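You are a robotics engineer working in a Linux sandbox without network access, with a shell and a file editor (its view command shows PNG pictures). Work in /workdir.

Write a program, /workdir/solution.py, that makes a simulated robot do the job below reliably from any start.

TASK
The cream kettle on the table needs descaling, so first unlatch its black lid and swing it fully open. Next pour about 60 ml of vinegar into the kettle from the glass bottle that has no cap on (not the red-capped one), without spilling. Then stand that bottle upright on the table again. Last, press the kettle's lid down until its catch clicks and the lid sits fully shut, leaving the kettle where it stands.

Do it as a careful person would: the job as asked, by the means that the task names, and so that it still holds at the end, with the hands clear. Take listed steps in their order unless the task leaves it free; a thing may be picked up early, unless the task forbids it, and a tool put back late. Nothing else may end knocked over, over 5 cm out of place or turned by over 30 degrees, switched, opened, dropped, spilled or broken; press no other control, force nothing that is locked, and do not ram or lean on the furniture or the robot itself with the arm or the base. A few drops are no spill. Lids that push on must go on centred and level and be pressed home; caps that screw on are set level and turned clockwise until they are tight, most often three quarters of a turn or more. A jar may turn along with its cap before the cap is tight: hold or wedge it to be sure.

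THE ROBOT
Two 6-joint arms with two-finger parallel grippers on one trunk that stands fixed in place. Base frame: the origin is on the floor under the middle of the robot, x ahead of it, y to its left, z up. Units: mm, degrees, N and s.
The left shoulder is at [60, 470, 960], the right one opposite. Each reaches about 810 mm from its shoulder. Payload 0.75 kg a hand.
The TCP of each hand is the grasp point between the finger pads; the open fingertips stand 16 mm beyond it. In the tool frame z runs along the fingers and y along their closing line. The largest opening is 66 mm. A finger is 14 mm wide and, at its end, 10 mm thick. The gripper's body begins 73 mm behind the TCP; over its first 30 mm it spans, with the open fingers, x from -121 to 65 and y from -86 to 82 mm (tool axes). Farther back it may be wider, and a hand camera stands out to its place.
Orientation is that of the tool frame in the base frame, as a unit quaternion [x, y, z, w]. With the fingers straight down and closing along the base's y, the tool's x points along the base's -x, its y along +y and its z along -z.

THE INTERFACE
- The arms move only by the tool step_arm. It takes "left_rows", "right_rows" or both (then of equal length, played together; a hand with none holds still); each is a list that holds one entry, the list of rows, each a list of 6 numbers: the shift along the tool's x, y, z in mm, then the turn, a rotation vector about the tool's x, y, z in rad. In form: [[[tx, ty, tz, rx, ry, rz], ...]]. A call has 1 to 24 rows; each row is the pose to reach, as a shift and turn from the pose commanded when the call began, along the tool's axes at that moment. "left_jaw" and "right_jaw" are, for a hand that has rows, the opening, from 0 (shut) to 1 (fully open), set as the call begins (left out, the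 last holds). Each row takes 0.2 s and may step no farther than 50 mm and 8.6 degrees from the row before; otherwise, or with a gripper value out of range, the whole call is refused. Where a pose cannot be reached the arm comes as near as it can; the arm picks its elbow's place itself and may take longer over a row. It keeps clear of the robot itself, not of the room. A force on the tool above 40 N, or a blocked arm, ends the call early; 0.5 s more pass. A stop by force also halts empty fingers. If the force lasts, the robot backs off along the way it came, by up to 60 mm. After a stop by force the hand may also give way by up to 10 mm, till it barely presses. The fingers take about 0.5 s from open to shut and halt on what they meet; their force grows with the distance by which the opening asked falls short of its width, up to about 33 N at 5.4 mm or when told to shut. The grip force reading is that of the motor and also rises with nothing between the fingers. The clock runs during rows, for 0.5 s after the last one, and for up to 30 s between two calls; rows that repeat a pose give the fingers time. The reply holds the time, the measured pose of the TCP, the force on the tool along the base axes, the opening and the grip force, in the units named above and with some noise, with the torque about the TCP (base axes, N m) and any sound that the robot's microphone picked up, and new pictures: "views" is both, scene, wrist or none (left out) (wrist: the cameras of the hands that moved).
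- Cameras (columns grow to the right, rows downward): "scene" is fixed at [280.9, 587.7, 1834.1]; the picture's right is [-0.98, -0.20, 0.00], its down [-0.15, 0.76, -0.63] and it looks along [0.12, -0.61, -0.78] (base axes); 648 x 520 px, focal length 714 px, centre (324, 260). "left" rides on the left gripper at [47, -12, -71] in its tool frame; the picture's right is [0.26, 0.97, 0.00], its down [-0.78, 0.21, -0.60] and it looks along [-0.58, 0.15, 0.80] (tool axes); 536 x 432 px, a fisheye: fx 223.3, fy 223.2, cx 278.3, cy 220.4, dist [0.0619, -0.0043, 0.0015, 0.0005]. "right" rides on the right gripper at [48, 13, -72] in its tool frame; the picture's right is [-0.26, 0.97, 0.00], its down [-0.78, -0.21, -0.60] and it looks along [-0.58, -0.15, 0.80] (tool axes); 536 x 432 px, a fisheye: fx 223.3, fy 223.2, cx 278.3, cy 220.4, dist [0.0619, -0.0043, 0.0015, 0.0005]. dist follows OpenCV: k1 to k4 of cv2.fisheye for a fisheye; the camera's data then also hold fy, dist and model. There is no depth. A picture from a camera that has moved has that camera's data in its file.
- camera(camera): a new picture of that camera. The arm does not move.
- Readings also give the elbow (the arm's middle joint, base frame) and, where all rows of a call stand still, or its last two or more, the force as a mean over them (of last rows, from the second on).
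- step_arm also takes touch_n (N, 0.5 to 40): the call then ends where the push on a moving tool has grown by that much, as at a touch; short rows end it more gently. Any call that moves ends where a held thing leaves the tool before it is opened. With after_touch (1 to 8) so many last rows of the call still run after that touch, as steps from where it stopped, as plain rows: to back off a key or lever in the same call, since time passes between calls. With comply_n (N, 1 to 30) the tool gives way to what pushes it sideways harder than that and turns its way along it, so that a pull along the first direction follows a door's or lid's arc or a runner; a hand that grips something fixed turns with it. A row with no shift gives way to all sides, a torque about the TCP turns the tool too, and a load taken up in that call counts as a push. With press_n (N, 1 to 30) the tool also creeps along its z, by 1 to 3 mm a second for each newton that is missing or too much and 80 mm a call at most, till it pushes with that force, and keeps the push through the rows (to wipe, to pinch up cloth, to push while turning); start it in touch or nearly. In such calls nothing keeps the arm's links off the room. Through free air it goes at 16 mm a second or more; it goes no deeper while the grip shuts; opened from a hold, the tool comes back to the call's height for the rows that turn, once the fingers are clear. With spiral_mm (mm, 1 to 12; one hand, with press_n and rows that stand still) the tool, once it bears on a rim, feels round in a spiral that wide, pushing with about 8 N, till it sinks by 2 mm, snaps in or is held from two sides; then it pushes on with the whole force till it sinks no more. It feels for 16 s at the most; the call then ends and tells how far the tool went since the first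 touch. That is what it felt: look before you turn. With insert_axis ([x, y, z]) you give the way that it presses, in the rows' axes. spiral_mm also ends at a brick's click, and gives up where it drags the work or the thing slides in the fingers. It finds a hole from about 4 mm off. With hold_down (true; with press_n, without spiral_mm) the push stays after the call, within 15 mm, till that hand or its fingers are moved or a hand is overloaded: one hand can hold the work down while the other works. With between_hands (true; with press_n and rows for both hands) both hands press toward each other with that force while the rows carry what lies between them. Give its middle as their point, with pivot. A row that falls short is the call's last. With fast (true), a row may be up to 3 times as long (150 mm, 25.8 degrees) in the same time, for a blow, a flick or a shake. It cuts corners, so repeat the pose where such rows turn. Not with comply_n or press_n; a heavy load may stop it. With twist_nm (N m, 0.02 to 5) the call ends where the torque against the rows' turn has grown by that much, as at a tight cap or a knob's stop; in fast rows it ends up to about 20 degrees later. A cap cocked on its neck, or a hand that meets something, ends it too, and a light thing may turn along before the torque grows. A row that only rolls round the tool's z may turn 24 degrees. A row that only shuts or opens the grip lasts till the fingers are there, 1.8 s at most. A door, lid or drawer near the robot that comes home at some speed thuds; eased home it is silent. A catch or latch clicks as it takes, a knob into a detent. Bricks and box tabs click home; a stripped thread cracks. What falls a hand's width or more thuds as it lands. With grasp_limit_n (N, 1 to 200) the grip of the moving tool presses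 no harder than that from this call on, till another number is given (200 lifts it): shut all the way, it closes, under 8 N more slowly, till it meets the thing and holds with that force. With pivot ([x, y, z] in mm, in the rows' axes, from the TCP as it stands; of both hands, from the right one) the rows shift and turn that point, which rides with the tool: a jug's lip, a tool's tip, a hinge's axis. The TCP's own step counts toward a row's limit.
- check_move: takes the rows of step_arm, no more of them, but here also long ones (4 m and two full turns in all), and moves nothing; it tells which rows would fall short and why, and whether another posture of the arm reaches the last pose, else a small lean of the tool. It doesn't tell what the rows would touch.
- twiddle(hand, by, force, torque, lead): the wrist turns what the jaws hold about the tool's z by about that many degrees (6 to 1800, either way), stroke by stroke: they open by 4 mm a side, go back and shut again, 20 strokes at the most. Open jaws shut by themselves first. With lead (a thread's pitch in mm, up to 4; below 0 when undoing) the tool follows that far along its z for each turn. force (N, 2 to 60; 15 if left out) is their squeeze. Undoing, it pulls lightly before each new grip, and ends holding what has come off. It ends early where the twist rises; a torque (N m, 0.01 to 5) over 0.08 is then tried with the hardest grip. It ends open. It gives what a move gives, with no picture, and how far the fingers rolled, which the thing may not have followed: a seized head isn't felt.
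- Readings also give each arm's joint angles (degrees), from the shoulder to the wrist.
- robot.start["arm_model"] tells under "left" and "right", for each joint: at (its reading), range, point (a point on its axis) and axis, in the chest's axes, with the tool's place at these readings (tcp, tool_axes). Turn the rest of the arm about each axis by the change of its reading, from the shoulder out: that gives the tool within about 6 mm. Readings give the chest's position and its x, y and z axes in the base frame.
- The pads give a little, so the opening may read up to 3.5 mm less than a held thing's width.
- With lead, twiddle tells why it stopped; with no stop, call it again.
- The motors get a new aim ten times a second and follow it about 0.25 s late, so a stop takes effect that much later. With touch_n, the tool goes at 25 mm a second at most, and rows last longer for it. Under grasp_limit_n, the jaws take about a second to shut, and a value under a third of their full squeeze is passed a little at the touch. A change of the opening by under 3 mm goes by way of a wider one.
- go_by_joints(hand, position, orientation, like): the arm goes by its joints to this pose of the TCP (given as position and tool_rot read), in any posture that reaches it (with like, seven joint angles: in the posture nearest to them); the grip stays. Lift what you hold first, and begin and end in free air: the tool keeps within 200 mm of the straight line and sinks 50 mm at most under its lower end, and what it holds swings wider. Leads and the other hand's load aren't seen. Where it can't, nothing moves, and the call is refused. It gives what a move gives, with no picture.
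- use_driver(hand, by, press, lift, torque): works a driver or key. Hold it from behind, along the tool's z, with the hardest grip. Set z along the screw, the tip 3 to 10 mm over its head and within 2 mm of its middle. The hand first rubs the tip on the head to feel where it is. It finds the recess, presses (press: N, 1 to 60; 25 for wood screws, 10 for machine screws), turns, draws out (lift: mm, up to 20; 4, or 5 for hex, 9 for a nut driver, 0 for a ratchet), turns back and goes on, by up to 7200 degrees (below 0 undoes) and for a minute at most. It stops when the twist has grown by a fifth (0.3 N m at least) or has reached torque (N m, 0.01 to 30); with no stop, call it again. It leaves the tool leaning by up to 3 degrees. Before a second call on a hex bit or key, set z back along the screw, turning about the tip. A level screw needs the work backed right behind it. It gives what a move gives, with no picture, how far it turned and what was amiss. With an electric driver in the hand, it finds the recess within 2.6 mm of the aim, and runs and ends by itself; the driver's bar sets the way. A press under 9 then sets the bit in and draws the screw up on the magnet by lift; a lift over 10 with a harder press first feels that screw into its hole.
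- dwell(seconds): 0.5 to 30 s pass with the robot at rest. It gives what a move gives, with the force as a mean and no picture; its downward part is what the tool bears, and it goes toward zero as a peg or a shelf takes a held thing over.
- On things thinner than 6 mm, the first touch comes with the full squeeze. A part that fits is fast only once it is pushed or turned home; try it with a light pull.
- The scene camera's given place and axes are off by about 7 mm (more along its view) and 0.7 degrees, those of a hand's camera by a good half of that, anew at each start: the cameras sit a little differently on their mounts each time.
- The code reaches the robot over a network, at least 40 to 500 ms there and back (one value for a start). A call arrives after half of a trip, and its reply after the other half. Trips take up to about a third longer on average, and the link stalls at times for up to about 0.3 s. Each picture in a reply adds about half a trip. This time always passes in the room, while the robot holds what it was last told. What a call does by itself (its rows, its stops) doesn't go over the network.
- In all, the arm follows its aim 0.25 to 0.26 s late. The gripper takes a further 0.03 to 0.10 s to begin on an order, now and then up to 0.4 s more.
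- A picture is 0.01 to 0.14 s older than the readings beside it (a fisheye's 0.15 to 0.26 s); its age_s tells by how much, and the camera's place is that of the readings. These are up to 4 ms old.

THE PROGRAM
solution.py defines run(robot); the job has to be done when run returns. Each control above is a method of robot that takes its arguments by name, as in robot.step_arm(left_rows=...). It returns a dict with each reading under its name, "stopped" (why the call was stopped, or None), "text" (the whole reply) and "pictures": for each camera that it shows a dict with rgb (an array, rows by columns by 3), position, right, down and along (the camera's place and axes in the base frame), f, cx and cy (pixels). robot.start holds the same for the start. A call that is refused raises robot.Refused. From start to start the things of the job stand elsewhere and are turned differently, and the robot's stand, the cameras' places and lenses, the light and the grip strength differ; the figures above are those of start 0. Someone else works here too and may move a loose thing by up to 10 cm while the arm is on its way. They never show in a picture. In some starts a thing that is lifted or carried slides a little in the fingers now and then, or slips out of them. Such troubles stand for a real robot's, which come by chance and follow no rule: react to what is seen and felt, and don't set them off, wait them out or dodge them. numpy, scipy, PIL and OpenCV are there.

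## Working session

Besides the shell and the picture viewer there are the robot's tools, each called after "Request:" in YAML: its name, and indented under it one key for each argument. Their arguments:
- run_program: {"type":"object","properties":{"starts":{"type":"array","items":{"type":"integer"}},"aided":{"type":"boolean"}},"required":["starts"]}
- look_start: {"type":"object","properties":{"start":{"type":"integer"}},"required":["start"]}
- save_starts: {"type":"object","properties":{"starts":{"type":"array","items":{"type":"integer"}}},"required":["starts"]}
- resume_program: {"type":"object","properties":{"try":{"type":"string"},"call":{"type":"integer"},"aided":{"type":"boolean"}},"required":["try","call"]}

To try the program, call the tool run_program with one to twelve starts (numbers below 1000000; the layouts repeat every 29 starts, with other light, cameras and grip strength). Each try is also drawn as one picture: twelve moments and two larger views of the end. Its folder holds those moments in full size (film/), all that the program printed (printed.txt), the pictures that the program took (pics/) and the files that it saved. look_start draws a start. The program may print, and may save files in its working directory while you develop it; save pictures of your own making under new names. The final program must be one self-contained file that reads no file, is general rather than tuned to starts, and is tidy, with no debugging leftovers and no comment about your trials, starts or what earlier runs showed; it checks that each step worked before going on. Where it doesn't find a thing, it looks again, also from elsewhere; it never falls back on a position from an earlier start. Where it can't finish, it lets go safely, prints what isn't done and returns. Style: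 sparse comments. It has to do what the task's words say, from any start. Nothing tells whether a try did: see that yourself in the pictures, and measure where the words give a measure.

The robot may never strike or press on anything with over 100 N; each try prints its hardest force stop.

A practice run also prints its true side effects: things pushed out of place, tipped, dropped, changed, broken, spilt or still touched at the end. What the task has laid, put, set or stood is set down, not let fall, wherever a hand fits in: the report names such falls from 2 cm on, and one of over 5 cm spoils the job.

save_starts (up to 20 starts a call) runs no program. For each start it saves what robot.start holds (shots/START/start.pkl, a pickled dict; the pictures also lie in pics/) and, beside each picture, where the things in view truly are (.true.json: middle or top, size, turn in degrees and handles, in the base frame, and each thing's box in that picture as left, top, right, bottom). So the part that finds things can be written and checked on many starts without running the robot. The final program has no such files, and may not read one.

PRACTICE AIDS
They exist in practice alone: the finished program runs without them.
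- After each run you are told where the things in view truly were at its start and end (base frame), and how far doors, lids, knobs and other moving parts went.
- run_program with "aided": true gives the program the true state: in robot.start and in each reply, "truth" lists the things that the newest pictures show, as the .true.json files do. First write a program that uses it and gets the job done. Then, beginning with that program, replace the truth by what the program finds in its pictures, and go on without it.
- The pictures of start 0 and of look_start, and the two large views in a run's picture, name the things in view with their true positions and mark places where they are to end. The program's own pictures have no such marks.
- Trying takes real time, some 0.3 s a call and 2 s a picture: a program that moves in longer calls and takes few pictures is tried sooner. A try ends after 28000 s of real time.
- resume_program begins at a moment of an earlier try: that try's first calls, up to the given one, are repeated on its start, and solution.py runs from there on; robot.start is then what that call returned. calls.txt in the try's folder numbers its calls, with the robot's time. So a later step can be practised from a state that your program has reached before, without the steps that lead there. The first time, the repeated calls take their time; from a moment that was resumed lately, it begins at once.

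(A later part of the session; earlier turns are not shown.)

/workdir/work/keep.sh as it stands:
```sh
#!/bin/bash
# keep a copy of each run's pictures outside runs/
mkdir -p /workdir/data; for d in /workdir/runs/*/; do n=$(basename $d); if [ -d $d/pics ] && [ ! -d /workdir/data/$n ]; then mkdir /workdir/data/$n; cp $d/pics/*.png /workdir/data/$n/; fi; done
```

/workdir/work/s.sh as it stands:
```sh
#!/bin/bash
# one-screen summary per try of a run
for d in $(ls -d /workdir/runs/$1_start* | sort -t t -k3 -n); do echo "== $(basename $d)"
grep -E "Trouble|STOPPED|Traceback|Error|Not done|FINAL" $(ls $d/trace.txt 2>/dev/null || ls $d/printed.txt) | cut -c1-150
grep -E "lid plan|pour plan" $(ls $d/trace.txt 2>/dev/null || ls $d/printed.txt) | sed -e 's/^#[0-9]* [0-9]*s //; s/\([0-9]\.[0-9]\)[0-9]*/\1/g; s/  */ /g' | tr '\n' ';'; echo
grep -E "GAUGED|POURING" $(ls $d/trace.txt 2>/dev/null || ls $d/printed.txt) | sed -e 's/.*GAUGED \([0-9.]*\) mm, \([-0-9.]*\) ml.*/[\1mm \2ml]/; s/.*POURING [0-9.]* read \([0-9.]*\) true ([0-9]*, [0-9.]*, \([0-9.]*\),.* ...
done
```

Request:
run_program:
  starts: [151,153,128,129,132,134,136,138]
  aided: true

```text
start 151: the program ran to its end; ended at 606 s after 218 calls; force stops 0; side effects: none; picture: runs/031_start151/film.png
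truly, at the start (base frame, mm): kettle lid middle [398.0, 114.0, 1019.0], turned to -0.0 degrees (shut 0.0, open 82.0); vinegar bottle middle [276.0, -105.0, 911.0], turned 81.0 degrees; kettle middle [391.0, 86.0, 918.0], turned -102.0 degrees; work table top [630.0, 200.0, 820.0], turned -90.0 degrees; lid middle [350.0, -300.0, 828.0], turned -90.0 degrees
truly, at the end (base frame, mm): kettle lid middle [398.0, 114.0, 1019.0], turned to -0.0 degrees (shut 0.0, open 82.0); vinegar bottle middle [277.0, -104.0, 911.0], turned 80.0 degrees; kettle middle [392.0, 87.0, 918.0], turned -102.0 degrees; work table top [630.0, 200.0, 820.0], turned -90.0 degrees; lid middle [350.0, -300.0, 828.0], turned -90.0 degrees
truly, parts that move: kettle lid turns from 0 (shut) to 82 (open) degrees: -0 at the start, -0 to 82 on the way, -0 at the end; kettle switch turns from 0 (shut) to 14 (open) degrees: -0 at the start, -0 to -0 on the way, 0 at the end; right table drawer slides from 0 (shut) to 320 (open) mm: 0 at the start, 0 to 0 on the way, 0 at the end
Done; poured about 63 ml.

start 153: the program ran to its end; ended at 1761 s after 312 calls; force stops 0; side effects: none; picture: runs/031_start153/film.png
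truly, at the start (base frame, mm): kettle lid middle [425.0, 63.0, 1019.0], turned to -0.0 degrees (shut 0.0, open 82.0); vinegar bottle middle [469.0, -165.0, 911.0], turned 117.0 degrees; kettle middle [429.0, 35.0, 918.0], turned -82.0 degrees; work table top [680.0, 100.0, 820.0], turned -90.0 degrees; lid middle [400.0, -400.0, 828.0], turned -90.0 degrees
truly, at the end (base frame, mm): kettle lid middle [429.0, 11.0, 1076.0], turned to 82.0 degrees (shut 0.0, open 82.0); vinegar bottle middle [469.0, -165.0, 911.0], turned 117.0 degrees; kettle middle [429.0, 33.0, 918.0], turned -92.0 degrees; work table top [680.0, 100.0, 820.0], turned -90.0 degrees; lid middle [400.0, -400.0, 828.0], turned -90.0 degrees
truly, parts that move: kettle lid turns from 0 (shut) to 82 (open) degrees: -0 at the start, -0 to 82 on the way, 82 at the end; kettle switch turns from 0 (shut) to 14 (open) degrees: -0 at the start, -0 to -0 on the way, 0 at the end; left table drawer slides from 0 (shut) to 320 (open) mm: 0 at the start, 0 to 0 on the way, 0 at the end; right table drawer slides from 0 (shut) to 320 (open) mm: 0 at the start, 0 to 0 on the way, 0 at the end
Trouble: the lid is not as it was left
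Trouble: the lid is not as it was left
Trouble: the lid is not as it was left
Trouble: the lid is not as it was left
Trouble: the lid is not as it was left
Trouble: the lid is not as it was left
Trouble: the lid is not as it was left
Trouble: the lid is not as it was left
Trouble: the lid is not as it was left
Trouble: the lid is not as it was left
Not done: pouring (0 ml measured), shutting the lid

start 128: the program ran to its end; ended at 580 s after 208 calls; force stops 0; side effects: none; picture: runs/031_start128/film.png
truly, at the start (base frame, mm): kettle lid middle [412.0, 117.0, 1019.0], turned to -0.0 degrees (shut 0.0, open 82.0); vinegar bottle middle [443.0, -183.0, 911.0], turned 35.0 degrees; kettle middle [409.0, 89.0, 918.0], turned -96.0 degrees; lid middle [400.0, -300.0, 828.0], turned -90.0 degrees
truly, at the end (base frame, mm): kettle lid middle [412.0, 116.0, 1019.0], turned to -0.0 degrees (shut 0.0, open 82.0); vinegar bottle middle [445.0, -182.0, 911.0], turned 35.0 degrees; kettle middle [409.0, 89.0, 918.0], turned -95.0 degrees; work table top [680.0, 200.0, 820.0], turned -90.0 degrees; lid middle [400.0, -300.0, 828.0], turned -90.0 degrees
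truly, parts that move: kettle lid turns from 0 (shut) to 82 (open) degrees: -0 at the start, -0 to 81.8 on the way, -0 at the end; right table drawer slides from 0 (shut) to 320 (open) mm: 0 at the start, 0 to 0 on the way, 0 at the end; kettle switch turns from 0 (shut) to 14 (open) degrees: -0 at the start, -0 to -0 on the way, 0 at the end
Done; poured about 58 ml.

start 129: the program ran to its end; ended at 806 s after 278 calls; force stops 0; side effects: none; picture: runs/031_start129/film.png
truly, at the start (base frame, mm): kettle lid middle [416.0, 104.0, 1019.0], turned to -0.0 degrees (shut 0.0, open 82.0); vinegar bottle middle [441.0, -220.0, 911.0], turned 166.0 degrees; kettle middle [414.0, 76.0, 918.0], turned -94.0 degrees; work table top [730.0, 200.0, 820.0], turned -90.0 degrees; lid middle [450.0, -300.0, 828.0], turned -90.0 degrees
truly, at the end (base frame, mm): kettle lid middle [416.0, 104.0, 1019.0], turned to -0.0 degrees (shut 0.0, open 82.0); vinegar bottle middle [444.0, -220.0, 911.0], turned 167.0 degrees; kettle middle [413.0, 76.0, 918.0], turned -94.0 degrees; work table top [730.0, 200.0, 820.0], turned -90.0 degrees; lid middle [450.0, -300.0, 828.0], turned -90.0 degrees
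truly, parts that move: kettle lid turns from 0 (shut) to 82 (open) degrees: -0 at the start, -0 to 82 on the way, -0 at the end; right table drawer slides from 0 (shut) to 320 (open) mm: 0 at the start, 0 to 0 on the way, 0 at the end; kettle switch turns from 0 (shut) to 14 (open) degrees: -0 at the start, -0 to -0 on the way, 0 at the end
Done; poured about 62 ml.

start 132: the program ran to its end; ended at 789 s after 281 calls; force stops 0; side effects: none; picture: runs/031_start132/film.png
truly, at the start (base frame, mm): kettle lid middle [319.0, 120.0, 1019.0], turned to -0.0 degrees (shut 0.0, open 82.0); vinegar bottle middle [419.0, -239.0, 911.0], turned 60.0 degrees; kettle middle [319.0, 92.0, 918.0], turned -87.0 degrees; work table top [630.0, 150.0, 820.0], turned -90.0 degrees; lid middle [350.0, -350.0, 828.0], turned -90.0 degrees
truly, at the end (base frame, mm): kettle lid middle [319.0, 120.0, 1019.0], turned to -0.0 degrees (shut 0.0, open 82.0); vinegar bottle middle [423.0, -237.0, 911.0], turned 53.0 degrees; kettle middle [320.0, 92.0, 918.0], turned -87.0 degrees; work table top [630.0, 150.0, 820.0], turned -90.0 degrees; lid middle [350.0, -350.0, 828.0], turned -90.0 degrees
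truly, parts that move: kettle lid turns from 0 (shut) to 82 (open) degrees: -0 at the start, -0 to 82 on the way, -0 at the end; kettle switch turns from 0 (shut) to 14 (open) degrees: -0 at the start, -0 to -0 on the way, 0 at the end; right table drawer slides from 0 (shut) to 320 (open) mm: 0 at the start, 0 to 0 on the way, 0 at the end
Done; poured about 61 ml.

start 134: the program ran to its end; ended at 523 s after 201 calls; force stops 0; side effects: none; picture: runs/031_start134/film.png
truly, at the start (base frame, mm): kettle lid middle [411.0, -20.0, 1019.0], turned to -0.0 degrees (shut 0.0, open 82.0); vinegar bottle middle [303.0, -283.0, 911.0], turned -4.0 degrees; kettle middle [439.0, -27.0, 918.0], turned -13.0 degrees; lid middle [350.0, -350.0, 828.0], turned -90.0 degrees
truly, at the end (base frame, mm): kettle lid middle [409.0, -21.0, 1019.0], turned to -0.0 degrees (shut 0.0, open 82.0); vinegar bottle middle [305.0, -282.0, 911.0], turned -6.0 degrees; kettle middle [437.0, -27.0, 918.0], turned -10.0 degrees; work table top [630.0, 150.0, 820.0], turned -90.0 degrees; lid middle [350.0, -350.0, 828.0], turned -90.0 degrees
truly, parts that move: kettle lid turns from 0 (shut) to 82 (open) degrees: -0 at the start, -0 to 82 on the way, -0 at the end; kettle switch turns from 0 (shut) to 14 (open) degrees: -0 at the start, -0 to -0 on the way, 0 at the end
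Done; poured about 55 ml.

start 136: the program ran to its end; ended at 696 s after 243 calls; force stops 0; side effects: none; picture: runs/031_start136/film.png
truly, at the start (base frame, mm): kettle lid middle [403.0, 122.0, 1019.0], turned to -0.0 degrees (shut 0.0, open 82.0); vinegar bottle middle [441.0, -222.0, 911.0], turned -52.0 degrees; kettle middle [382.0, 140.0, 918.0], turned 139.0 degrees; work table top [680.0, 150.0, 820.0], turned -90.0 degrees; lid middle [400.0, -350.0, 828.0], turned -90.0 degrees; kettle switch middle [427.0, 229.0, 842.0], turned to -0.0 degrees (shut 0.0, open 14.0)
truly, at the end (base frame, mm): kettle lid middle [403.0, 122.0, 1019.0], turned to -0.0 degrees (shut 0.0, open 82.0); vinegar bottle middle [443.0, -219.0, 911.0], turned -40.0 degrees; kettle middle [382.0, 141.0, 918.0], turned 139.0 degrees; work table top [680.0, 150.0, 820.0], turned -90.0 degrees; lid middle [400.0, -350.0, 828.0], turned -90.0 degrees; kettle switch middle [427.0, 229.0, 842.0], turned to 0.0 degrees (shut 0.0, open 14.0)
truly, parts that move: kettle lid turns from 0 (shut) to 82 (open) degrees: -0 at the start, -0 to 82 on the way, -0 at the end; kettle switch turns from 0 (shut) to 14 (open) degrees: -0 at the start, -0 to -0 on the way, 0 at the end; right table drawer slides from 0 (shut) to 320 (open) mm: 0 at the start, 0 to 0 on the way, 0 at the end
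Done; poured about 64 ml.

start 138: the program ran to its end; ended at 581 s after 200 calls; force stops 0; side effects: none; picture: runs/031_start138/film.png
truly, at the start (base frame, mm): kettle lid middle [434.0, 35.0, 1019.0], turned to -0.0 degrees (shut 0.0, open 82.0); vinegar bottle middle [374.0, -411.0, 911.0], turned -164.0 degrees; kettle middle [439.0, 7.0, 918.0], turned -79.0 degrees; work table top [680.0, 0.0, 820.0], turned -90.0 degrees; lid middle [400.0, -500.0, 828.0], turned -90.0 degrees
truly, at the end (base frame, mm): kettle lid middle [436.0, 34.0, 1019.0], turned to -0.0 degrees (shut 0.0, open 82.0); vinegar bottle middle [377.0, -409.0, 911.0], turned -164.0 degrees; kettle middle [440.0, 6.0, 918.0], turned -80.0 degrees; work table top [680.0, 0.0, 820.0], turned -90.0 degrees; lid middle [400.0, -500.0, 828.0], turned -90.0 degrees
truly, parts that move: kettle lid turns from 0 (shut) to 82 (open) degrees: -0 at the start, -0 to 82 on the way, -0 at the end; left table drawer slides from 0 (shut) to 320 (open) mm: 0 at the start, 0 to 0 on the way, 0 at the end; kettle switch turns from 0 (shut) to 14 (open) degrees: -0 at the start, -0 to -0 on the way, 0 at the end; right table drawer slides from 0 (shut) to 320 (open) mm: 0 at the start, 0 to 0 on the way, 0 at the end
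Done; poured about 59 ml.
```

```bash
cd /workdir && work/keep.sh; work/s.sh 031; grep -v "^#.*tilting" runs/031_start153/trace.txt | cut -c1-230 | head -120
```

```text
== 031_start128
#209 579s FINAL scene level 56.3 (0.82) from 80.9: 56 ml
lid plan 9.6 left (90, 20, 180);pour plan (280, -90, 350) [ 62. 16. 73. 64. 35. -67.] 4.7;lid plan 9.3 left (90, 25, 180);
[80.2mm 0.0ml] 82.65(83.5) [80.2mm -0.1ml] 86.58(87.5) [54.6mm 58.1ml] 
== 031_start129
#279 805s FINAL scene level 54.0 (0.81) from 82.6: 65 ml
lid plan 9.7 left (90, 20, 180);pour plan (270, -90, 350) [ 65. 15. 74. 59. 26. -62.] 3.2;lid plan 9.5 left (90, 20, 180);
[80.7mm 0.0ml] 82.79(82.5) [80.5mm 0.5ml] 86.5(86.2) [62.4mm 41.5ml] 87.51(87.15) [58.8mm 49.7ml] 88.39(87.8) [53.6mm 61.7ml] 
== 031_start132
#282 789s FINAL scene level 51.1 (0.65) from 84.5: 76 ml
lid plan 14.4 left (90, 15, 180);pour plan (280, -90, 350) [ 71. 6. 87. 72. 33. -77.] 5.4;lid plan 14.9 left (90, 15, 180);
[80.3mm 0.0ml] 83.16(83.5) [80.8mm -1.2ml] 86.97(86.5) [61.3mm 43.3ml] 88.01(87.5) [53.4mm 61.2ml] 
== 031_start134
#202 522s FINAL scene level 57.2 (0.65) from 82.0: 56 ml
lid plan 9.8 right (90, 25, 180);pour plan (190, -90, 240) [ 55. -1. 119. -69. -37. 56.] 2.0;lid plan 9.4 right (80, 30, 180);
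[81.2mm 0.0ml] 82.67(84.5) [75.4mm 13.1ml] 85.54(87.5) [57.2mm 54.5ml] 
== 031_start136
#244 695s FINAL scene level -1.0 (0.84) from -1.0: 0 ml
lid plan 12.5 left (250, 40, 180);pour plan (50, -90, 340) [ 61. 16. 76. 72. 39. -76.] 6.0;lid plan 12.2 left (100, 40, 180);
[80.6mm 0.0ml] 83.11(83.5) [80.6mm 0.1ml] 86.93(87.5) [59.1mm 49.0ml] 87.58(87.5) [52.6mm 63.7ml] 
== 031_start138
#201 580s FINAL scene level 57.7 (0.67) from 79.3: 49 ml
lid plan 14.4 right (80, 20, 180);pour plan (250, -90, 350) [ 63. 4. 90. -112. -21. 110.] 4.4;lid plan 13.4 right (80, 20, 180);
[81.2mm 0.0ml] 82.85(84.9) [71.3mm 22.4ml] 85.14(87.15) [55.3mm 58.8ml] 
== 031_start151
#219 605s FINAL scene level 54.3 (0.76) from 82.8: 65 ml
lid plan 9.6 left (90, 20, 180);pour plan (280, -90, 350) [ 66. 15. 75. 61. 26. -64.] 3.1;lid plan 9.3 left (90, 25, 180);
[79.5mm 0.0ml] 83.09(85.5) [66.0mm 30.7ml] 85.39(87.5) [51.8mm 62.8ml] 
== 031_start153
#66 303s Trouble: the lid is not as it was left
#75 383s Trouble: the lid is not as it was left
#84 460s Trouble: the lid is not as it was left
#93 541s Trouble: the lid is not as it was left
#102 619s Trouble: the lid is not as it was left
#111 700s Trouble: the lid is not as it was left
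#120 786s Trouble: the lid is not as it was left
#129 882s Trouble: the lid is not as it was left
#301 1640s Trouble: the lid is not as it was left
#310 1738s Trouble: the lid is not as it was left
#312 1760s Not done: pouring (0 ml measured), shutting the lid
#313 1760s FINAL scene level 81.7 (0.50) from 81.9: 0 ml
lid plan 13.3 right (80, 20, 180);lid plan 21.2 right (80, 15, 180);lid plan 14.1 right (90, 20, 180);lid plan 14.1 right (90, 20, 180);lid plan 14.2 right (90, 20, 180);lid plan 14.1 right (90, 20, 180);lid plan 12.5 right (70, 15, 180);lid plan 14.1 right (90, 20, 180);lid plan 14.2 right (90, 20, 180);lid plan 14.2 right (90, 20, 180);lid plan 12.5 right (70, 15, 180);lid plan 18.1 right (90, 25, 180);lid plan 13.6 right (90, 20, 180);lid plan 13.6 right (90, 20, 180);lid plan 13.6 left (90, 15, 180);lid plan 13.7 left (90, 15, 180);

#1 0s STEP locate
#2 0s FIT locate Kettle merit 0.25 share 0.25 support 42 x [-0.5  0.8  2.6 -0.1  0.  -0.2 -0.4 -0.   0.   0. ] setting 0.0 lid -0.0 [429.0, 35.0, 918.0] -82.0 0 [469.0, -165.0, 911.0] 0
#2 0s FIT locate Bottle merit 0.65 share 0.65 support 73 x [-0.1 -0.2 -1.9  0.1 -0.  -0.   0.5 -0.9  0.   0.9] setting 81.4 lid -0.0 [429.0, 35.0, 918.0] -82.0 0 [469.0, -165.0, 911.0] 0
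#3 25s run left 11 at [ 299.7  330.1 1237.9] err [-0.3  0.1 -2.1] q [-29. -23.  80.  -2.  98.   5.] trim [ 0.2  0.  -0.2 -0.3  0.   0.3] F [ 0.9  0.4 -6.3] open 66.0
#4 25s FIT locate Kettle merit 0.36 share 0.42 support 46 x [ 1.9 -0.8  2.5 -0.5 -1.4  1.3  0.3  0.1  0.5 -0. ] setting -0.0 lid -0.0 [429.0, 35.0, 918.0] -82.0 0 [469.0, -165.0, 911.0] 0
#4 25s lid edges [0.35 0.  ]
#5 46s run left 11 at [ 299.6  469.5 1159.6] err [-0.9 -0.3  1.3] q [  0. -20.  91.  -0. 109.   0.] trim [ 0.1  0.2 -0.2 -0.1  0.1  0.2] F [ 0.2 -1.5  4.4] open 66.0
#5 46s STEP open_lid
#5 46s lid plan 13.357089317728647 right (80, 20, 180)
#7 68s run left 33 at [ 509.5  227.  1084.3] err [0.6 2.5 2.7] q [ -9.  26.  68. 120. -89.  15.] trim [-0.   0.4 -0.2 -0.1  0.1 -0. ] F [-14.4   1.9  -3.8] open 66.0
#8 68s FIT sight Kettle merit 0.42 share 0.47 support 53 x [-1.  -6.5 15.7  2.9 -2.9 -0.3  5.  31.4  0.9 -0. ] setting -0.0 lid -0.0 [429.0, 35.0, 918.0] -82.0 0 [469.0, -165.0, 911.0] 0
#8 68s FIT wide Kettle merit 0.42 share 0.47 support 53 x [-1.  -6.5 15.7  2.9 -2.9 -0.3  5.  31.4  0.9 -0. ] setting -0.0 lid -0.0 [429.0, 35.0, 918.0] -82.0 0 [469.0, -165.0, 911.0] 0
#8 68s lid edges [0.5 0. ]
#10 84s run right 26 at [ 324.9   50.4 1068.3] err [-0.   0.5  0.2] q [ 82.  40.  53. -71.  85. -89.] trim [-0.  -0.  -0.1  0.2  0.1 -0.1] F [ -1.8 -10.2   1.2] open 47.9
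#11 84s FIT sight Kettle merit 0.46 share 0.49 support 57 x [-2.9 -9.9  9.9  4.  -2.3 -0.4  5.1 10.   0.3  0. ] setting 0.0 lid -0.0 [429.0, 35.0, 918.0] -82.0 0 [469.0, -165.0, 911.0] 0
#11 84s lid edges [0.5 0. ]
#12 84s FIT sight Kettle merit 0.45 share 0.55 support 63 x [-0.1 -1.1  0.1 -1.9  1.8 -2.9 -0.4 -3.5  0.3 -0. ] setting -0.0 lid -0.0 [429.0, 35.0, 918.0] -82.0 0 [469.0, -165.0, 911.0] 0
#12 84s lid plan 21.21889199871332 right (80, 15, 180)
#14 107s run left 33 at [ 301.7  468.3 1159.4] err [ 1.2 -1.5  1.1] q [ -0. -19.  90.   0. 109.  -0.] trim [ 0.1  0.3  0.  -0.1  0.   0. ] F [11.3 -2.2  7.3] open 66.0
#16 115s run right 26 at [ 301.3 -469.3 1159.3] err [0.5 0.6 0.9] q [ -0. -19.  90.   0. 109.  -0.] trim [ 0.  -0.1  0.1  0.  -0.1  0. ] F [12.7  1.4  9.9] open 47.9
#18 127s run left 34 at [ 520.3  265.3 1083.2] err [1.7 2.4 1.6] q [ -4.  27.  66. 120. -94.  16.] trim [-0.   0.3  0.2 -0.2  0.  -0. ] F [-14.2   1.5  -3. ] open 66.0
#19 127s FIT sight Kettle merit 0.45 share 0.48 support 55 x [ -1.3 -10.3   7.3   3.7  -2.6  -1.1  -1.1   4.    0.4   0. ] setting 0.0 lid -0.0 [429.0, 35.0, 918.0] -82.0 0 [469.0, -165.0, 911.0] 0
#19 127s FIT wide Kettle merit 0.45 share 0.48 support 55 x [ -1.3 -10.3   7.3   3.7  -2.6  -1.1  -1.1   4.    0.4   0. ] setting 0.0 lid -0.0 [429.0, 35.0, 918.0] -82.0 0 [469.0, -165.0, 911.0] 0
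#19 127s lid edges [0.52 0.  ]
#21 147s run right 26 at [ 331.    81.1 1059.2] err [-0.6 -0.2 -0.2] q [ 82.  45.  48. -76.  81. -88.] trim [ 0.  -0.1  0.1 -0.  -0.2  0.1] F [ -4.2 -27.4  -2.6] open 47.9
#22 147s FIT sight Kettle merit 0.46 share 0.49 support 58 x [ -2.9 -10.2   7.3   4.4  -1.9  -0.9   3.7   2.8   0.    0. ] setting 0.0 lid -0.0 [429.0, 35.0, 918.0] -82.0 0 [469.0, -165.0, 911.0] 0
#22 147s lid edges [0.61 0.  ]
#23 147s FIT sight Kettle merit 0.43 share 0.55 support 60 x [-0.5 -1.6  0.9 -1.   1.8 -3.2 -2.2 -4.9  0.2 -0. ] setting -0.0 lid -0.0 [429.0, 35.0, 918.0] -82.0 0 [469.0, -165.0, 911.0] 0
#24 153s run right 2 at [ 363.8   86.5 1053.3] err [-1.2  1.9  2.1] q [ 79.  50.  40. -73.  79. -90.] trim [-0.1 -0.1  0.2  0.2  0.   0.1] F [ -6.4 -30.8  -3.4] open 47.9
#25 155s run right 1 at [ 363.7   85.7 1050.6] err [-1.3  1.1 -0.6] q [ 79.  50.  40. -73.  80. -91.] trim [-0.1 -0.1  0.2  0.2  0.   0.4] F [ -5.2 -29.1  -4.6] open 47.9
#26 155s FIT track Kettle merit 0.35 share 0.45 support 45 x [-1.3 -0.2  0.1 -0.2 -0.3 -0.1  0.  -0.   0.  -0. ] setting -0.0 lid -0.0 [429.0, 35.0, 918.0] -82.0 0 [469.0, -165.0, 911.0] 0
#27 159s run right 3 at [ 387.7   83.9 1047.6] err [ 0.4 -0.3  1.7] q [ 76.  51.  38. -73.  78. -91.] trim [-0.1 -0.2  0.4  0.1 -0.   0.6] F [ -8.1 -31.8  -3.6] open 47.9
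#28 160s run right 1 at [ 387.9   84.6 1044.7] err [ 0.6  0.4 -1.2] q [ 76.  52.  38. -73.  77. -91.] trim [-0.1 -0.3  0.6 -0.  -0.   0.7] F [ 2.6 10.6  3.8] open 47.9
#29 160s FIT track Kettle merit 0.34 share 0.45 support 41 x [-0.9 -0.5  0.1 -0.3 -0.1 -0.   0.  -0.   0.  -0. ] setting -0.0 lid -0.0 [429.0, 35.0, 918.0] -82.0 0 [469.0, -165.0, 911.0] 0
#30 164s run right 3 at [ 408.    83.4 1041.2] err [-0.6 -0.2  0.6] q [ 74.  53.  36. -73.  75. -92.] trim [-0.1 -0.3  0.7  0.1 -0.1  0.6] F [ -6.8 -19.5  -1.3] open 47.9
#31 164s FIT track Kettle merit 0.35 share 0.45 support 40 x [-0.6 -0.9 -0.1  0.1 -0.  -0.3  0.  -0.  -0.   0. ] setting 0.0 lid -0.0 [429.0, 35.0, 918.0] -82.0 0 [469.0, -165.0, 911.0] 0
#33 170s FIT watch Kettle merit 0.46 share 0.48 support 54 x [ 2.2  1.   0.1 -0.2 -0.3  1.6 -0.   0.  -0.  -0.7] setting -0.7 lid -0.0 [426.0, 37.0, 918.0] -84.0 0 [469.0, -165.0, 911.0] 0
#34 175s run right 6 at [ 409.4   76.4 1055. ] err [-1.5  0.4 -0.6] q [ 74.  46.  46. -73.  70. -77.] trim [-0.1 -0.3  0.7  0.1 -0.1  0.6] F [10.8 35.4  1.2] open 23.5
#35 175s FIT watch Kettle merit 0.45 share 0.47 support 60 x [ 2.2  1.6  0.4 -0.2 -0.1  1.3 -0.   0.  -0.  -2.3] setting 10.0 lid 11.3 [426.0, 37.0, 918.0] -83.0 0 [469.0, -165.0, 911.0] 0
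#35 175s swung 12 seen 10.0 dragged [-0.1 -0.4  0.1] 23.5 11.3 [[426.0, 37.0, 918.0], -83.0, 0]
#36 180s run right 6 at [ 409.3   67.8 1067.7] err [-2.   1.2 -1. ] q [ 73.  41.  53. -73.  66. -66.] trim [-0.1 -0.3  0.7  0.1 -0.1  0.6] F [ 8.6 32.   2.2] open 23.5
#37 180s FIT watch Kettle merit 0.40 share 0.44 support 51 x [ 3.1  1.9 -1.8 -1.  -0.1  0.6 -0.   0.  -0.   1.1] setting 23.8 lid 22.1 [426.0, 37.0, 918.0] -83.0 0 [469.0, -165.0, 911.0] 0
#37 180s swung 23 seen 23.8 dragged [-0.4 -0.6  0.2] 23.5 22.1 [[426.0, 37.0, 918.0], -83.0, 0]
#38 184s run right 6 at [ 410.3   53.9 1081.1] err [-1.4 -1.3  2.6] q [ 72.  34.  63. -74.  60. -51.] trim [-0.1 -0.3  0.7  0.1 -0.1  0.6] F [ 9.1 27.4  4.1] open 23.5
#39 184s FIT watch Kettle merit 0.48 share 0.52 support 60 x [ 2.5  2.4 -0.8 -0.7 -0.5  0.7 -0.   0.  -0.  -0.3] setting 36.0 lid 35.8 [425.0, 37.0, 918.0] -82.0 0 [469.0, -165.0, 911.0] 0
#39 184s swung 36 seen 36.0 dragged [-0.3 -0.7  0.4] 23.5 35.8 [[425.0, 37.0, 918.0], -82.0, 0]
#40 188s run right 6 at [ 411.6   38.4 1090.3] err [-1.4 -0.8  1.4] q [ 70.  28.  71. -76.  54. -36.] trim [-0.1 -0.3  0.7  0.1 -0.1  0.6] F [ 8.9 25.   3.6] open 23.5
#41 188s FIT watch Kettle merit 0.49 share 0.54 support 59 x [ 2.7  2.2 -1.6 -0.6 -0.5  0.8 -0.   0.  -0.   0.2] setting 48.7 lid 48.4 [425.0, 37.0, 918.0] -82.0 0 [469.0, -165.0, 911.0] 0
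#41 188s swung 48 seen 48.7 dragged [-0.3 -0.8  0.4] 23.5 48.4 [[425.0, 37.0, 918.0], -82.0, 0]
#42 193s run right 6 at [ 413.5   19.8 1095.7] err [-1.1 -2.7  1.1] q [ 69.  23.  80. -80.  49. -19.] trim [-0.1 -0.3  0.7  0.1 -0.1  0.6] F [ 8.2 21.5  3.2] open 23.5
#43 193s FIT watch Kettle merit 0.48 share 0.53 support 56 x [ 2.4  1.7 -2.1 -0.5 -0.4  1.2 -0.   0.  -0.   1.1] setting 62.2 lid 62.1 [425.0, 36.0, 918.0] -83.0 0 [469.0, -165.0, 911.0] 0
#43 193s swung 61 seen 62.2 dragged [ 0.4 -0.8  0.3] 23.5 62.1 [[425.0, 36.0, 918.0], -83.0, 0]
#44 197s run right 6 at [ 415.8    0.9 1096.7] err [-0.5 -3.3  0.4] q [ 67.  18.  88. -88.  44.   0.] trim [-0.1 -0.3  0.7  0.1 -0.1  0.6] F [ 6.8 18.   2.3] open 23.5
#45 197s FIT watch Kettle merit 0.46 share 0.50 support 58 x [ 1.5  1.7 -1.2 -0.5 -0.8  1.4 -0.   0.  -0.   2. ] setting 76.1 lid 75.4 [426.0, 36.0, 918.0] -83.0 0 [469.0, -165.0, 911.0] 0
#45 197s swung 74 seen 76.1 dragged [ 0.7 -0.8  0.3] 23.5 75.4 [[426.0, 36.0, 918.0], -83.0, 0]
#46 201s run right 6 at [ 414.7  -13.  1094.9] err [-3.1 -0.9  0.6] q [ 65.  15.  95. -98.  42.  21.] trim [-0.1 -0.3  0.7  0.1 -0.1  0.6] F [ 6.6 18.4  1.6] open 23.5
#47 201s FIT watch Kettle merit 0.43 share 0.45 support 55 x [ 0.3  1.8 -0.8 -0.4 -0.4  2.  -0.   0.  -0.   1.2] setting 83.2 lid 82.0 [425.0, 34.0, 919.0] -84.0 1 [469.0, -165.0, 911.0] 0
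#47 201s swung 82 seen 83.2 dragged [ 2.1 -1.2  0.7] 23.5 82.0 [[425.0, 34.0, 919.0], -84.0, 1]
#48 204s run right 1 at [ 414.6  -13.7 1094.9] err [-0.1 -0.7  0. ] q [ 65.  15.  96. -98.  41.  22.] trim [-0.1 -0.3  0.7  0.1 -0.1  0.6] F [ 6.4 11.9  1.6] open 23.5
#49 207s eased 5 23.6
#50 209s eased 2 23.2
#51 211s let go [ 1.3  1.7 -0.3]
#52 213s run right 4 at [ 388.8  -28.9 1094.4] err [-0.3 -3.4 -5.3] q [ 68.  11. 102. -98.  44.  23.] trim [-0.1 -0.2  0.1  0.2 -0.1  0.4] F [ 9.2 16.6 -0.7] open 55.5
#53 213s lid edges [0.33 0.63]
#53 213s FIT watch Kettle merit 0.45 share 0.47 support 58 x [ 0.2 -0.2 -0.6 -0.8 -0.8  1.7  0.   0.  -0.   2. ] setting 84.0 lid 82.0 [427.0, 35.0, 918.0] -86.0 0 [469.0, -165.0, 911.0] 0
#54 217s run right 3 at [ 357.7  -43.1 1097.7] err [ 0.5 -0.4 -3. ] q [ 71.   6. 107. -97.  47.  23.] trim [ 0.  -0.3 -0.1  0.5 -0.1  0. ] F [ 6.2 15.7 -1.3] open 55.5
#55 218s run right 1 at [ 348.9  -47.5 1097. ] err [ 0.2 -0.5 -2.5] q [ 72.   5. 109. -97.  48.  24.] trim [ 0.  -0.4 -0.3  0.7 -0.1 -0.3] F [ 7.6 15.6 -1.1] open 55.5
#56 218s lid edges [0.32 0.73]
#56 218s FIT watch Kettle merit 0.46 share 0.48 support 61 x [ 0.2 -0.4 -0.7 -0.7 -0.8  1.8  0.   0.  -0.   1.5] setting 83.5 lid 82.0 [427.0, 35.0, 918.0] -86.0 0 [469.0, -165.0, 911.0] 0
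#57 226s run right 23 at [ 300.1 -466.8 1161.6] err [-0.7  3.1  3.2] q [  0. -20.  91.   1. 109.   0.] trim [-0.2 -0.1 -0.2  0.5 -0.  -0.3] F [ 3.4  1.1 -6.8] open 55.5
#59 236s run left 34 at [ 299.4  469.3 1156.3] err [-1.1 -0.5 -2. ] q [ -0. -19.  91.  -0. 109.   0.] trim [-0.   0.3  0.  -0.1 -0.1 -0.1] F [ 7.8 -0.4  3.4] open 66.0
#59 236s STEP locate
#60 236s FIT locate Kettle merit 0.25 share 0.25 support 40 x [ 0.5 -0.3 -1.  -0.   0.   0.2  0.3  0.1 -0.1 -0. ] setting -0.0 lid 82.0 [427.0, 35.0, 918.0] -86.0 0 [469.0, -165.0, 911.0] 0
#60 236s FIT locate Bottle merit 0.64 share 0.64 support 71 x [-0.2 -0.2 -0.8  0.1  0.  -0.1 -0.2 -0.5  0.   1.2] setting 81.7 lid 82.0 [427.0, 35.0, 918.0] -86.0 0 [469.0, -165.0, 911.0] 0
#61 260s run left 11 at [ 300.3  328.  1239.1] err [ 0.3 -2.  -0.9] q [-29. -22.  80.  -3.  98.   5.] trim [ 0.3  0.1  0.1 -0.3 -0.2  0.1] F [ 0.8  1.1 -8.1] open 66.0
#62 260s FIT locate Kettle merit 0.34 share 0.40 support 44 x [ 2.1 -1.2  3.7 -1.  -1.4  1.5  0.2  0.2  0.2  0. ] setting 0.0 lid 82.0 [427.0, 35.0, 918.0] -86.0 0 [469.0, -165.0, 911.0] 0
#62 260s lid edges [0.16 0.  ]
#63 283s run left 11 at [ 299.4  469.6 1158.5] err [-1.1 -0.2  0.2] q [  0. -20.  91.  -0. 109.  -0.] trim [ 0.1  0.3 -0.  -0.1 -0.   0.2] F [ 2.2 -1.1  4.6] open 66.0
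#63 283s STEP open_lid
#63 283s lid plan 14.155925220487603 right (90, 20, 180)
#65 303s run left 27 at [ 504.   238.8 1084. ] err [1.5 2.8 0.4] q [  -8.   31.   59.  -58.   99. -168.] trim [ 0.   0.4  0.  -0.4  0.   0. ] F [-19.2   4.5  -4.5] open 66.0
#66 303s FIT sight Kettle merit 0.36 share 0.37 support 45 x [ -1.9 -10.2  12.6   0.5  -1.3  -2.7   7.8  15.   -0.1   0. ] setting 0.0 lid 82.0 [427.0, 35.0, 918.0] -86.0 0 [469.0, -165.0, 911.0] 0
#66 303s FIT wide Kettle merit 0.36 share 0.37 support 45 x [ -1.9 -10.2  12.6   0.5  -1.3  -2.7   7.8  15.   -0.1   0. ] setting 0.0 lid 82.0 [427.0, 35.0, 918.0] -86.0 0 [469.0, -165.0, 911.0] 0
#66 303s lid edges [0.11 0.3 ]
#66 303s Trouble: the lid is not as it was left
#66 303s STEP recover
#68 322s run left 27 at [ 301.5  468.5 1156.6] err [ 1.  -1.3 -1.7] q [ -0. -19.  91.  -0. 109.  -0.] trim [-0.   0.1  0.1 -0.1 -0.1  0. ] F [11.  -1.2  8.3] open 66.0
#68 322s STEP locate
#69 322s FIT locate Kettle merit 0.26 share 0.26 support 42 x [ 0.3 -0.4 -0.4 -0.  -0.   0.2  0.1  0.2 -0.2 -0. ] setting -0.0 lid 82.0 [427.0, 35.0, 918.0] -86.0 0 [469.0, -165.0, 911.0] 0
#69 322s FIT locate Bottle merit 0.65 share 0.65 support 73 x [-0.2 -0.2 -0.7  0.1  0.  -0.1 -0.2 -0.5  0.   1.2] setting 81.7 lid 82.0 [427.0, 35.0, 918.0] -86.0 0 [469.0, -165.0, 911.0] 0
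#70 346s run left 11 at [ 300.3  329.  1238.9] err [ 0.3 -1.  -1.1] q [-29. -22.  80.  -2.  98.   5.] trim [ 0.3 -0.1  0.2 -0.4 -0.3  0.4] F [ 1.5  0.9 -5.8] open 66.0
#71 346s FIT locate Kettle merit 0.35 share 0.41 support 45 x [ 1.9 -1.   2.7 -1.  -1.4  1.5  0.3  0.1  0.1 -0. ] setting -0.0 lid 82.0 [427.0, 35.0, 918.0] -86.0 0 [469.0, -165.0, 911.0] 0
#71 346s lid edges [0.17 0.  ]
#72 363s run left 11 at [ 299.3  469.5 1158.7] err [-1.2 -0.3  0.4] q [  0. -20.  91.  -0. 108.   0.] trim [ 0.1  0.2 -0.  -0.1 -0.1  0.1] F [ 0.8 -0.5  4.2] open 66.0
#72 363s STEP open_lid
#72 363s lid plan 14.134024110182448 right (90, 20, 180)
#74 383s run left 27 at [ 503.3  237.  1086. ] err [0.5 2.4 2.4] q [  -8.   31.   59.  -59.  100. -169.] trim [-0.   0.4  0.1 -0.3 -0.1  0.1] F [-20.1   3.8  -6. ] open 66.0
#75 383s FIT sight Kettle merit 0.37 share 0.38 support 47 x [-1.2 -9.5 12.6  0.6 -1.6 -2.5  6.8 16.9  0.   0. ] setting 0.0 lid 82.0 [427.0, 35.0, 918.0] -86.0 0 [469.0, -165.0, 911.0] 0
#75 383s FIT wide Kettle merit 0.37 share 0.38 support 49 x [-1.4 -7.2 10.6  1.5 -2.2 -3.5  0.6  1.2 -0.3 -0. ] setting -0.0 lid 82.0 [427.0, 35.0, 918.0] -86.0 0 [469.0, -165.0, 911.0] 0
#75 383s lid edges [0.1  0.35]
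#75 383s Trouble: the lid is not as it was left
#75 383s STEP recover
#77 399s run left 27 at [ 301.1  468.1 1156.8] err [ 0.6 -1.7 -1.5] q [ -0. -19.  91.  -0. 109.  -0.] trim [ 0.   0.3 -0.  -0.1 -0.1  0.2] F [11.  -0.9  7.7] open 66.0
#77 399s STEP locate
#78 399s FIT locate Kettle merit 0.28 share 0.28 support 45 x [ 0.2  0.2  1.5 -0.1 -0.   0.2 -0.   0.3 -0.1 -0. ] setting -0.0 lid 82.0 [427.0, 35.0, 918.0] -86.0 0 [469.0, -165.0, 911.0] 0
#78 399s FIT locate Bottle merit 0.64 share 0.64 support 72 x [-0.2 -0.1 -0.3  0.1  0.  -0.1 -0.3 -0.3  0.   1.2] setting 81.7 lid 82.0 [427.0, 35.0, 918.0] -86.0 0 [469.0, -165.0, 911.0] 0
#79 420s run left 11 at [ 300.9  328.5 1236. ] err [ 0.9 -1.5 -4. ] q [-29. -22.  81.  -2.  97.   5.] trim [ 0.3  0.1 -0.3 -0.4  0.   0.3] F [ 2.   0.8 -6.2] open 66.0
#80 420s FIT locate Kettle merit 0.35 share 0.41 support 44 x [ 1.7 -1.   2.5 -0.8 -1.3  1.4  0.3  0.1  0.1  0. ] setting 0.0 lid 82.0 [427.0, 35.0, 918.0] -86.0 0 [469.0, -165.0, 911.0] 0
#80 420s lid edges [0.18 0.  ]
#81 438s run left 11 at [ 300.6  469.  1160.8] err [ 0.1 -0.8  2.5] q [  0. -20.  90.  -0. 109.   0.] trim [ 0.2  0.2 -0.1 -0.1  0.   0.2] F [ 0.5 -1.8  5.5] open 66.0
#81 438s STEP open_lid
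#81 438s lid plan 14.244854282896611 right (90, 20, 180)
#83 460s run left 27 at [ 502.8  237.5 1085.6] err [0.5 2.7 2. ] q [  -8.   31.   59.  -58.  100. -169.] trim [ 0.1  0.4  0.  -0.4 -0.   0.1] F [-20.8   5.1  -4.7] open 66.0
#84 460s FIT sight Kettle merit 0.35 share 0.37 support 45 x [-1.4 -9.7 12.7  0.5 -1.6 -2.4  6.9 16.5  0.   0. ] setting 0.0 lid 82.0 [427.0, 35.0, 918.0] -86.0 0 [469.0, -165.0, 911.0] 0
#84 460s FIT wide Kettle merit 0.36 share 0.37 support 48 x [-2.3 -7.  11.6  1.4 -2.4 -3.2  0.9  1.3 -0.5 -0. ] setting -0.0 lid 82.0 [427.0, 35.0, 918.0] -86.0 0 [469.0, -165.0, 911.0] 0
#84 460s lid edges [0.13 0.34]
#84 460s Trouble: the lid is not as it was left
#84 460s STEP recover
#86 478s run left 27 at [ 301.   469.1 1156.5] err [ 0.5 -0.7 -1.8] q [ -0. -19.  91.  -0. 109.  -0.] trim [ 0.   0.2 -0.  -0.2 -0.   0.1] F [10.3 -0.9  6.8] open 66.0
#86 478s STEP locate
```

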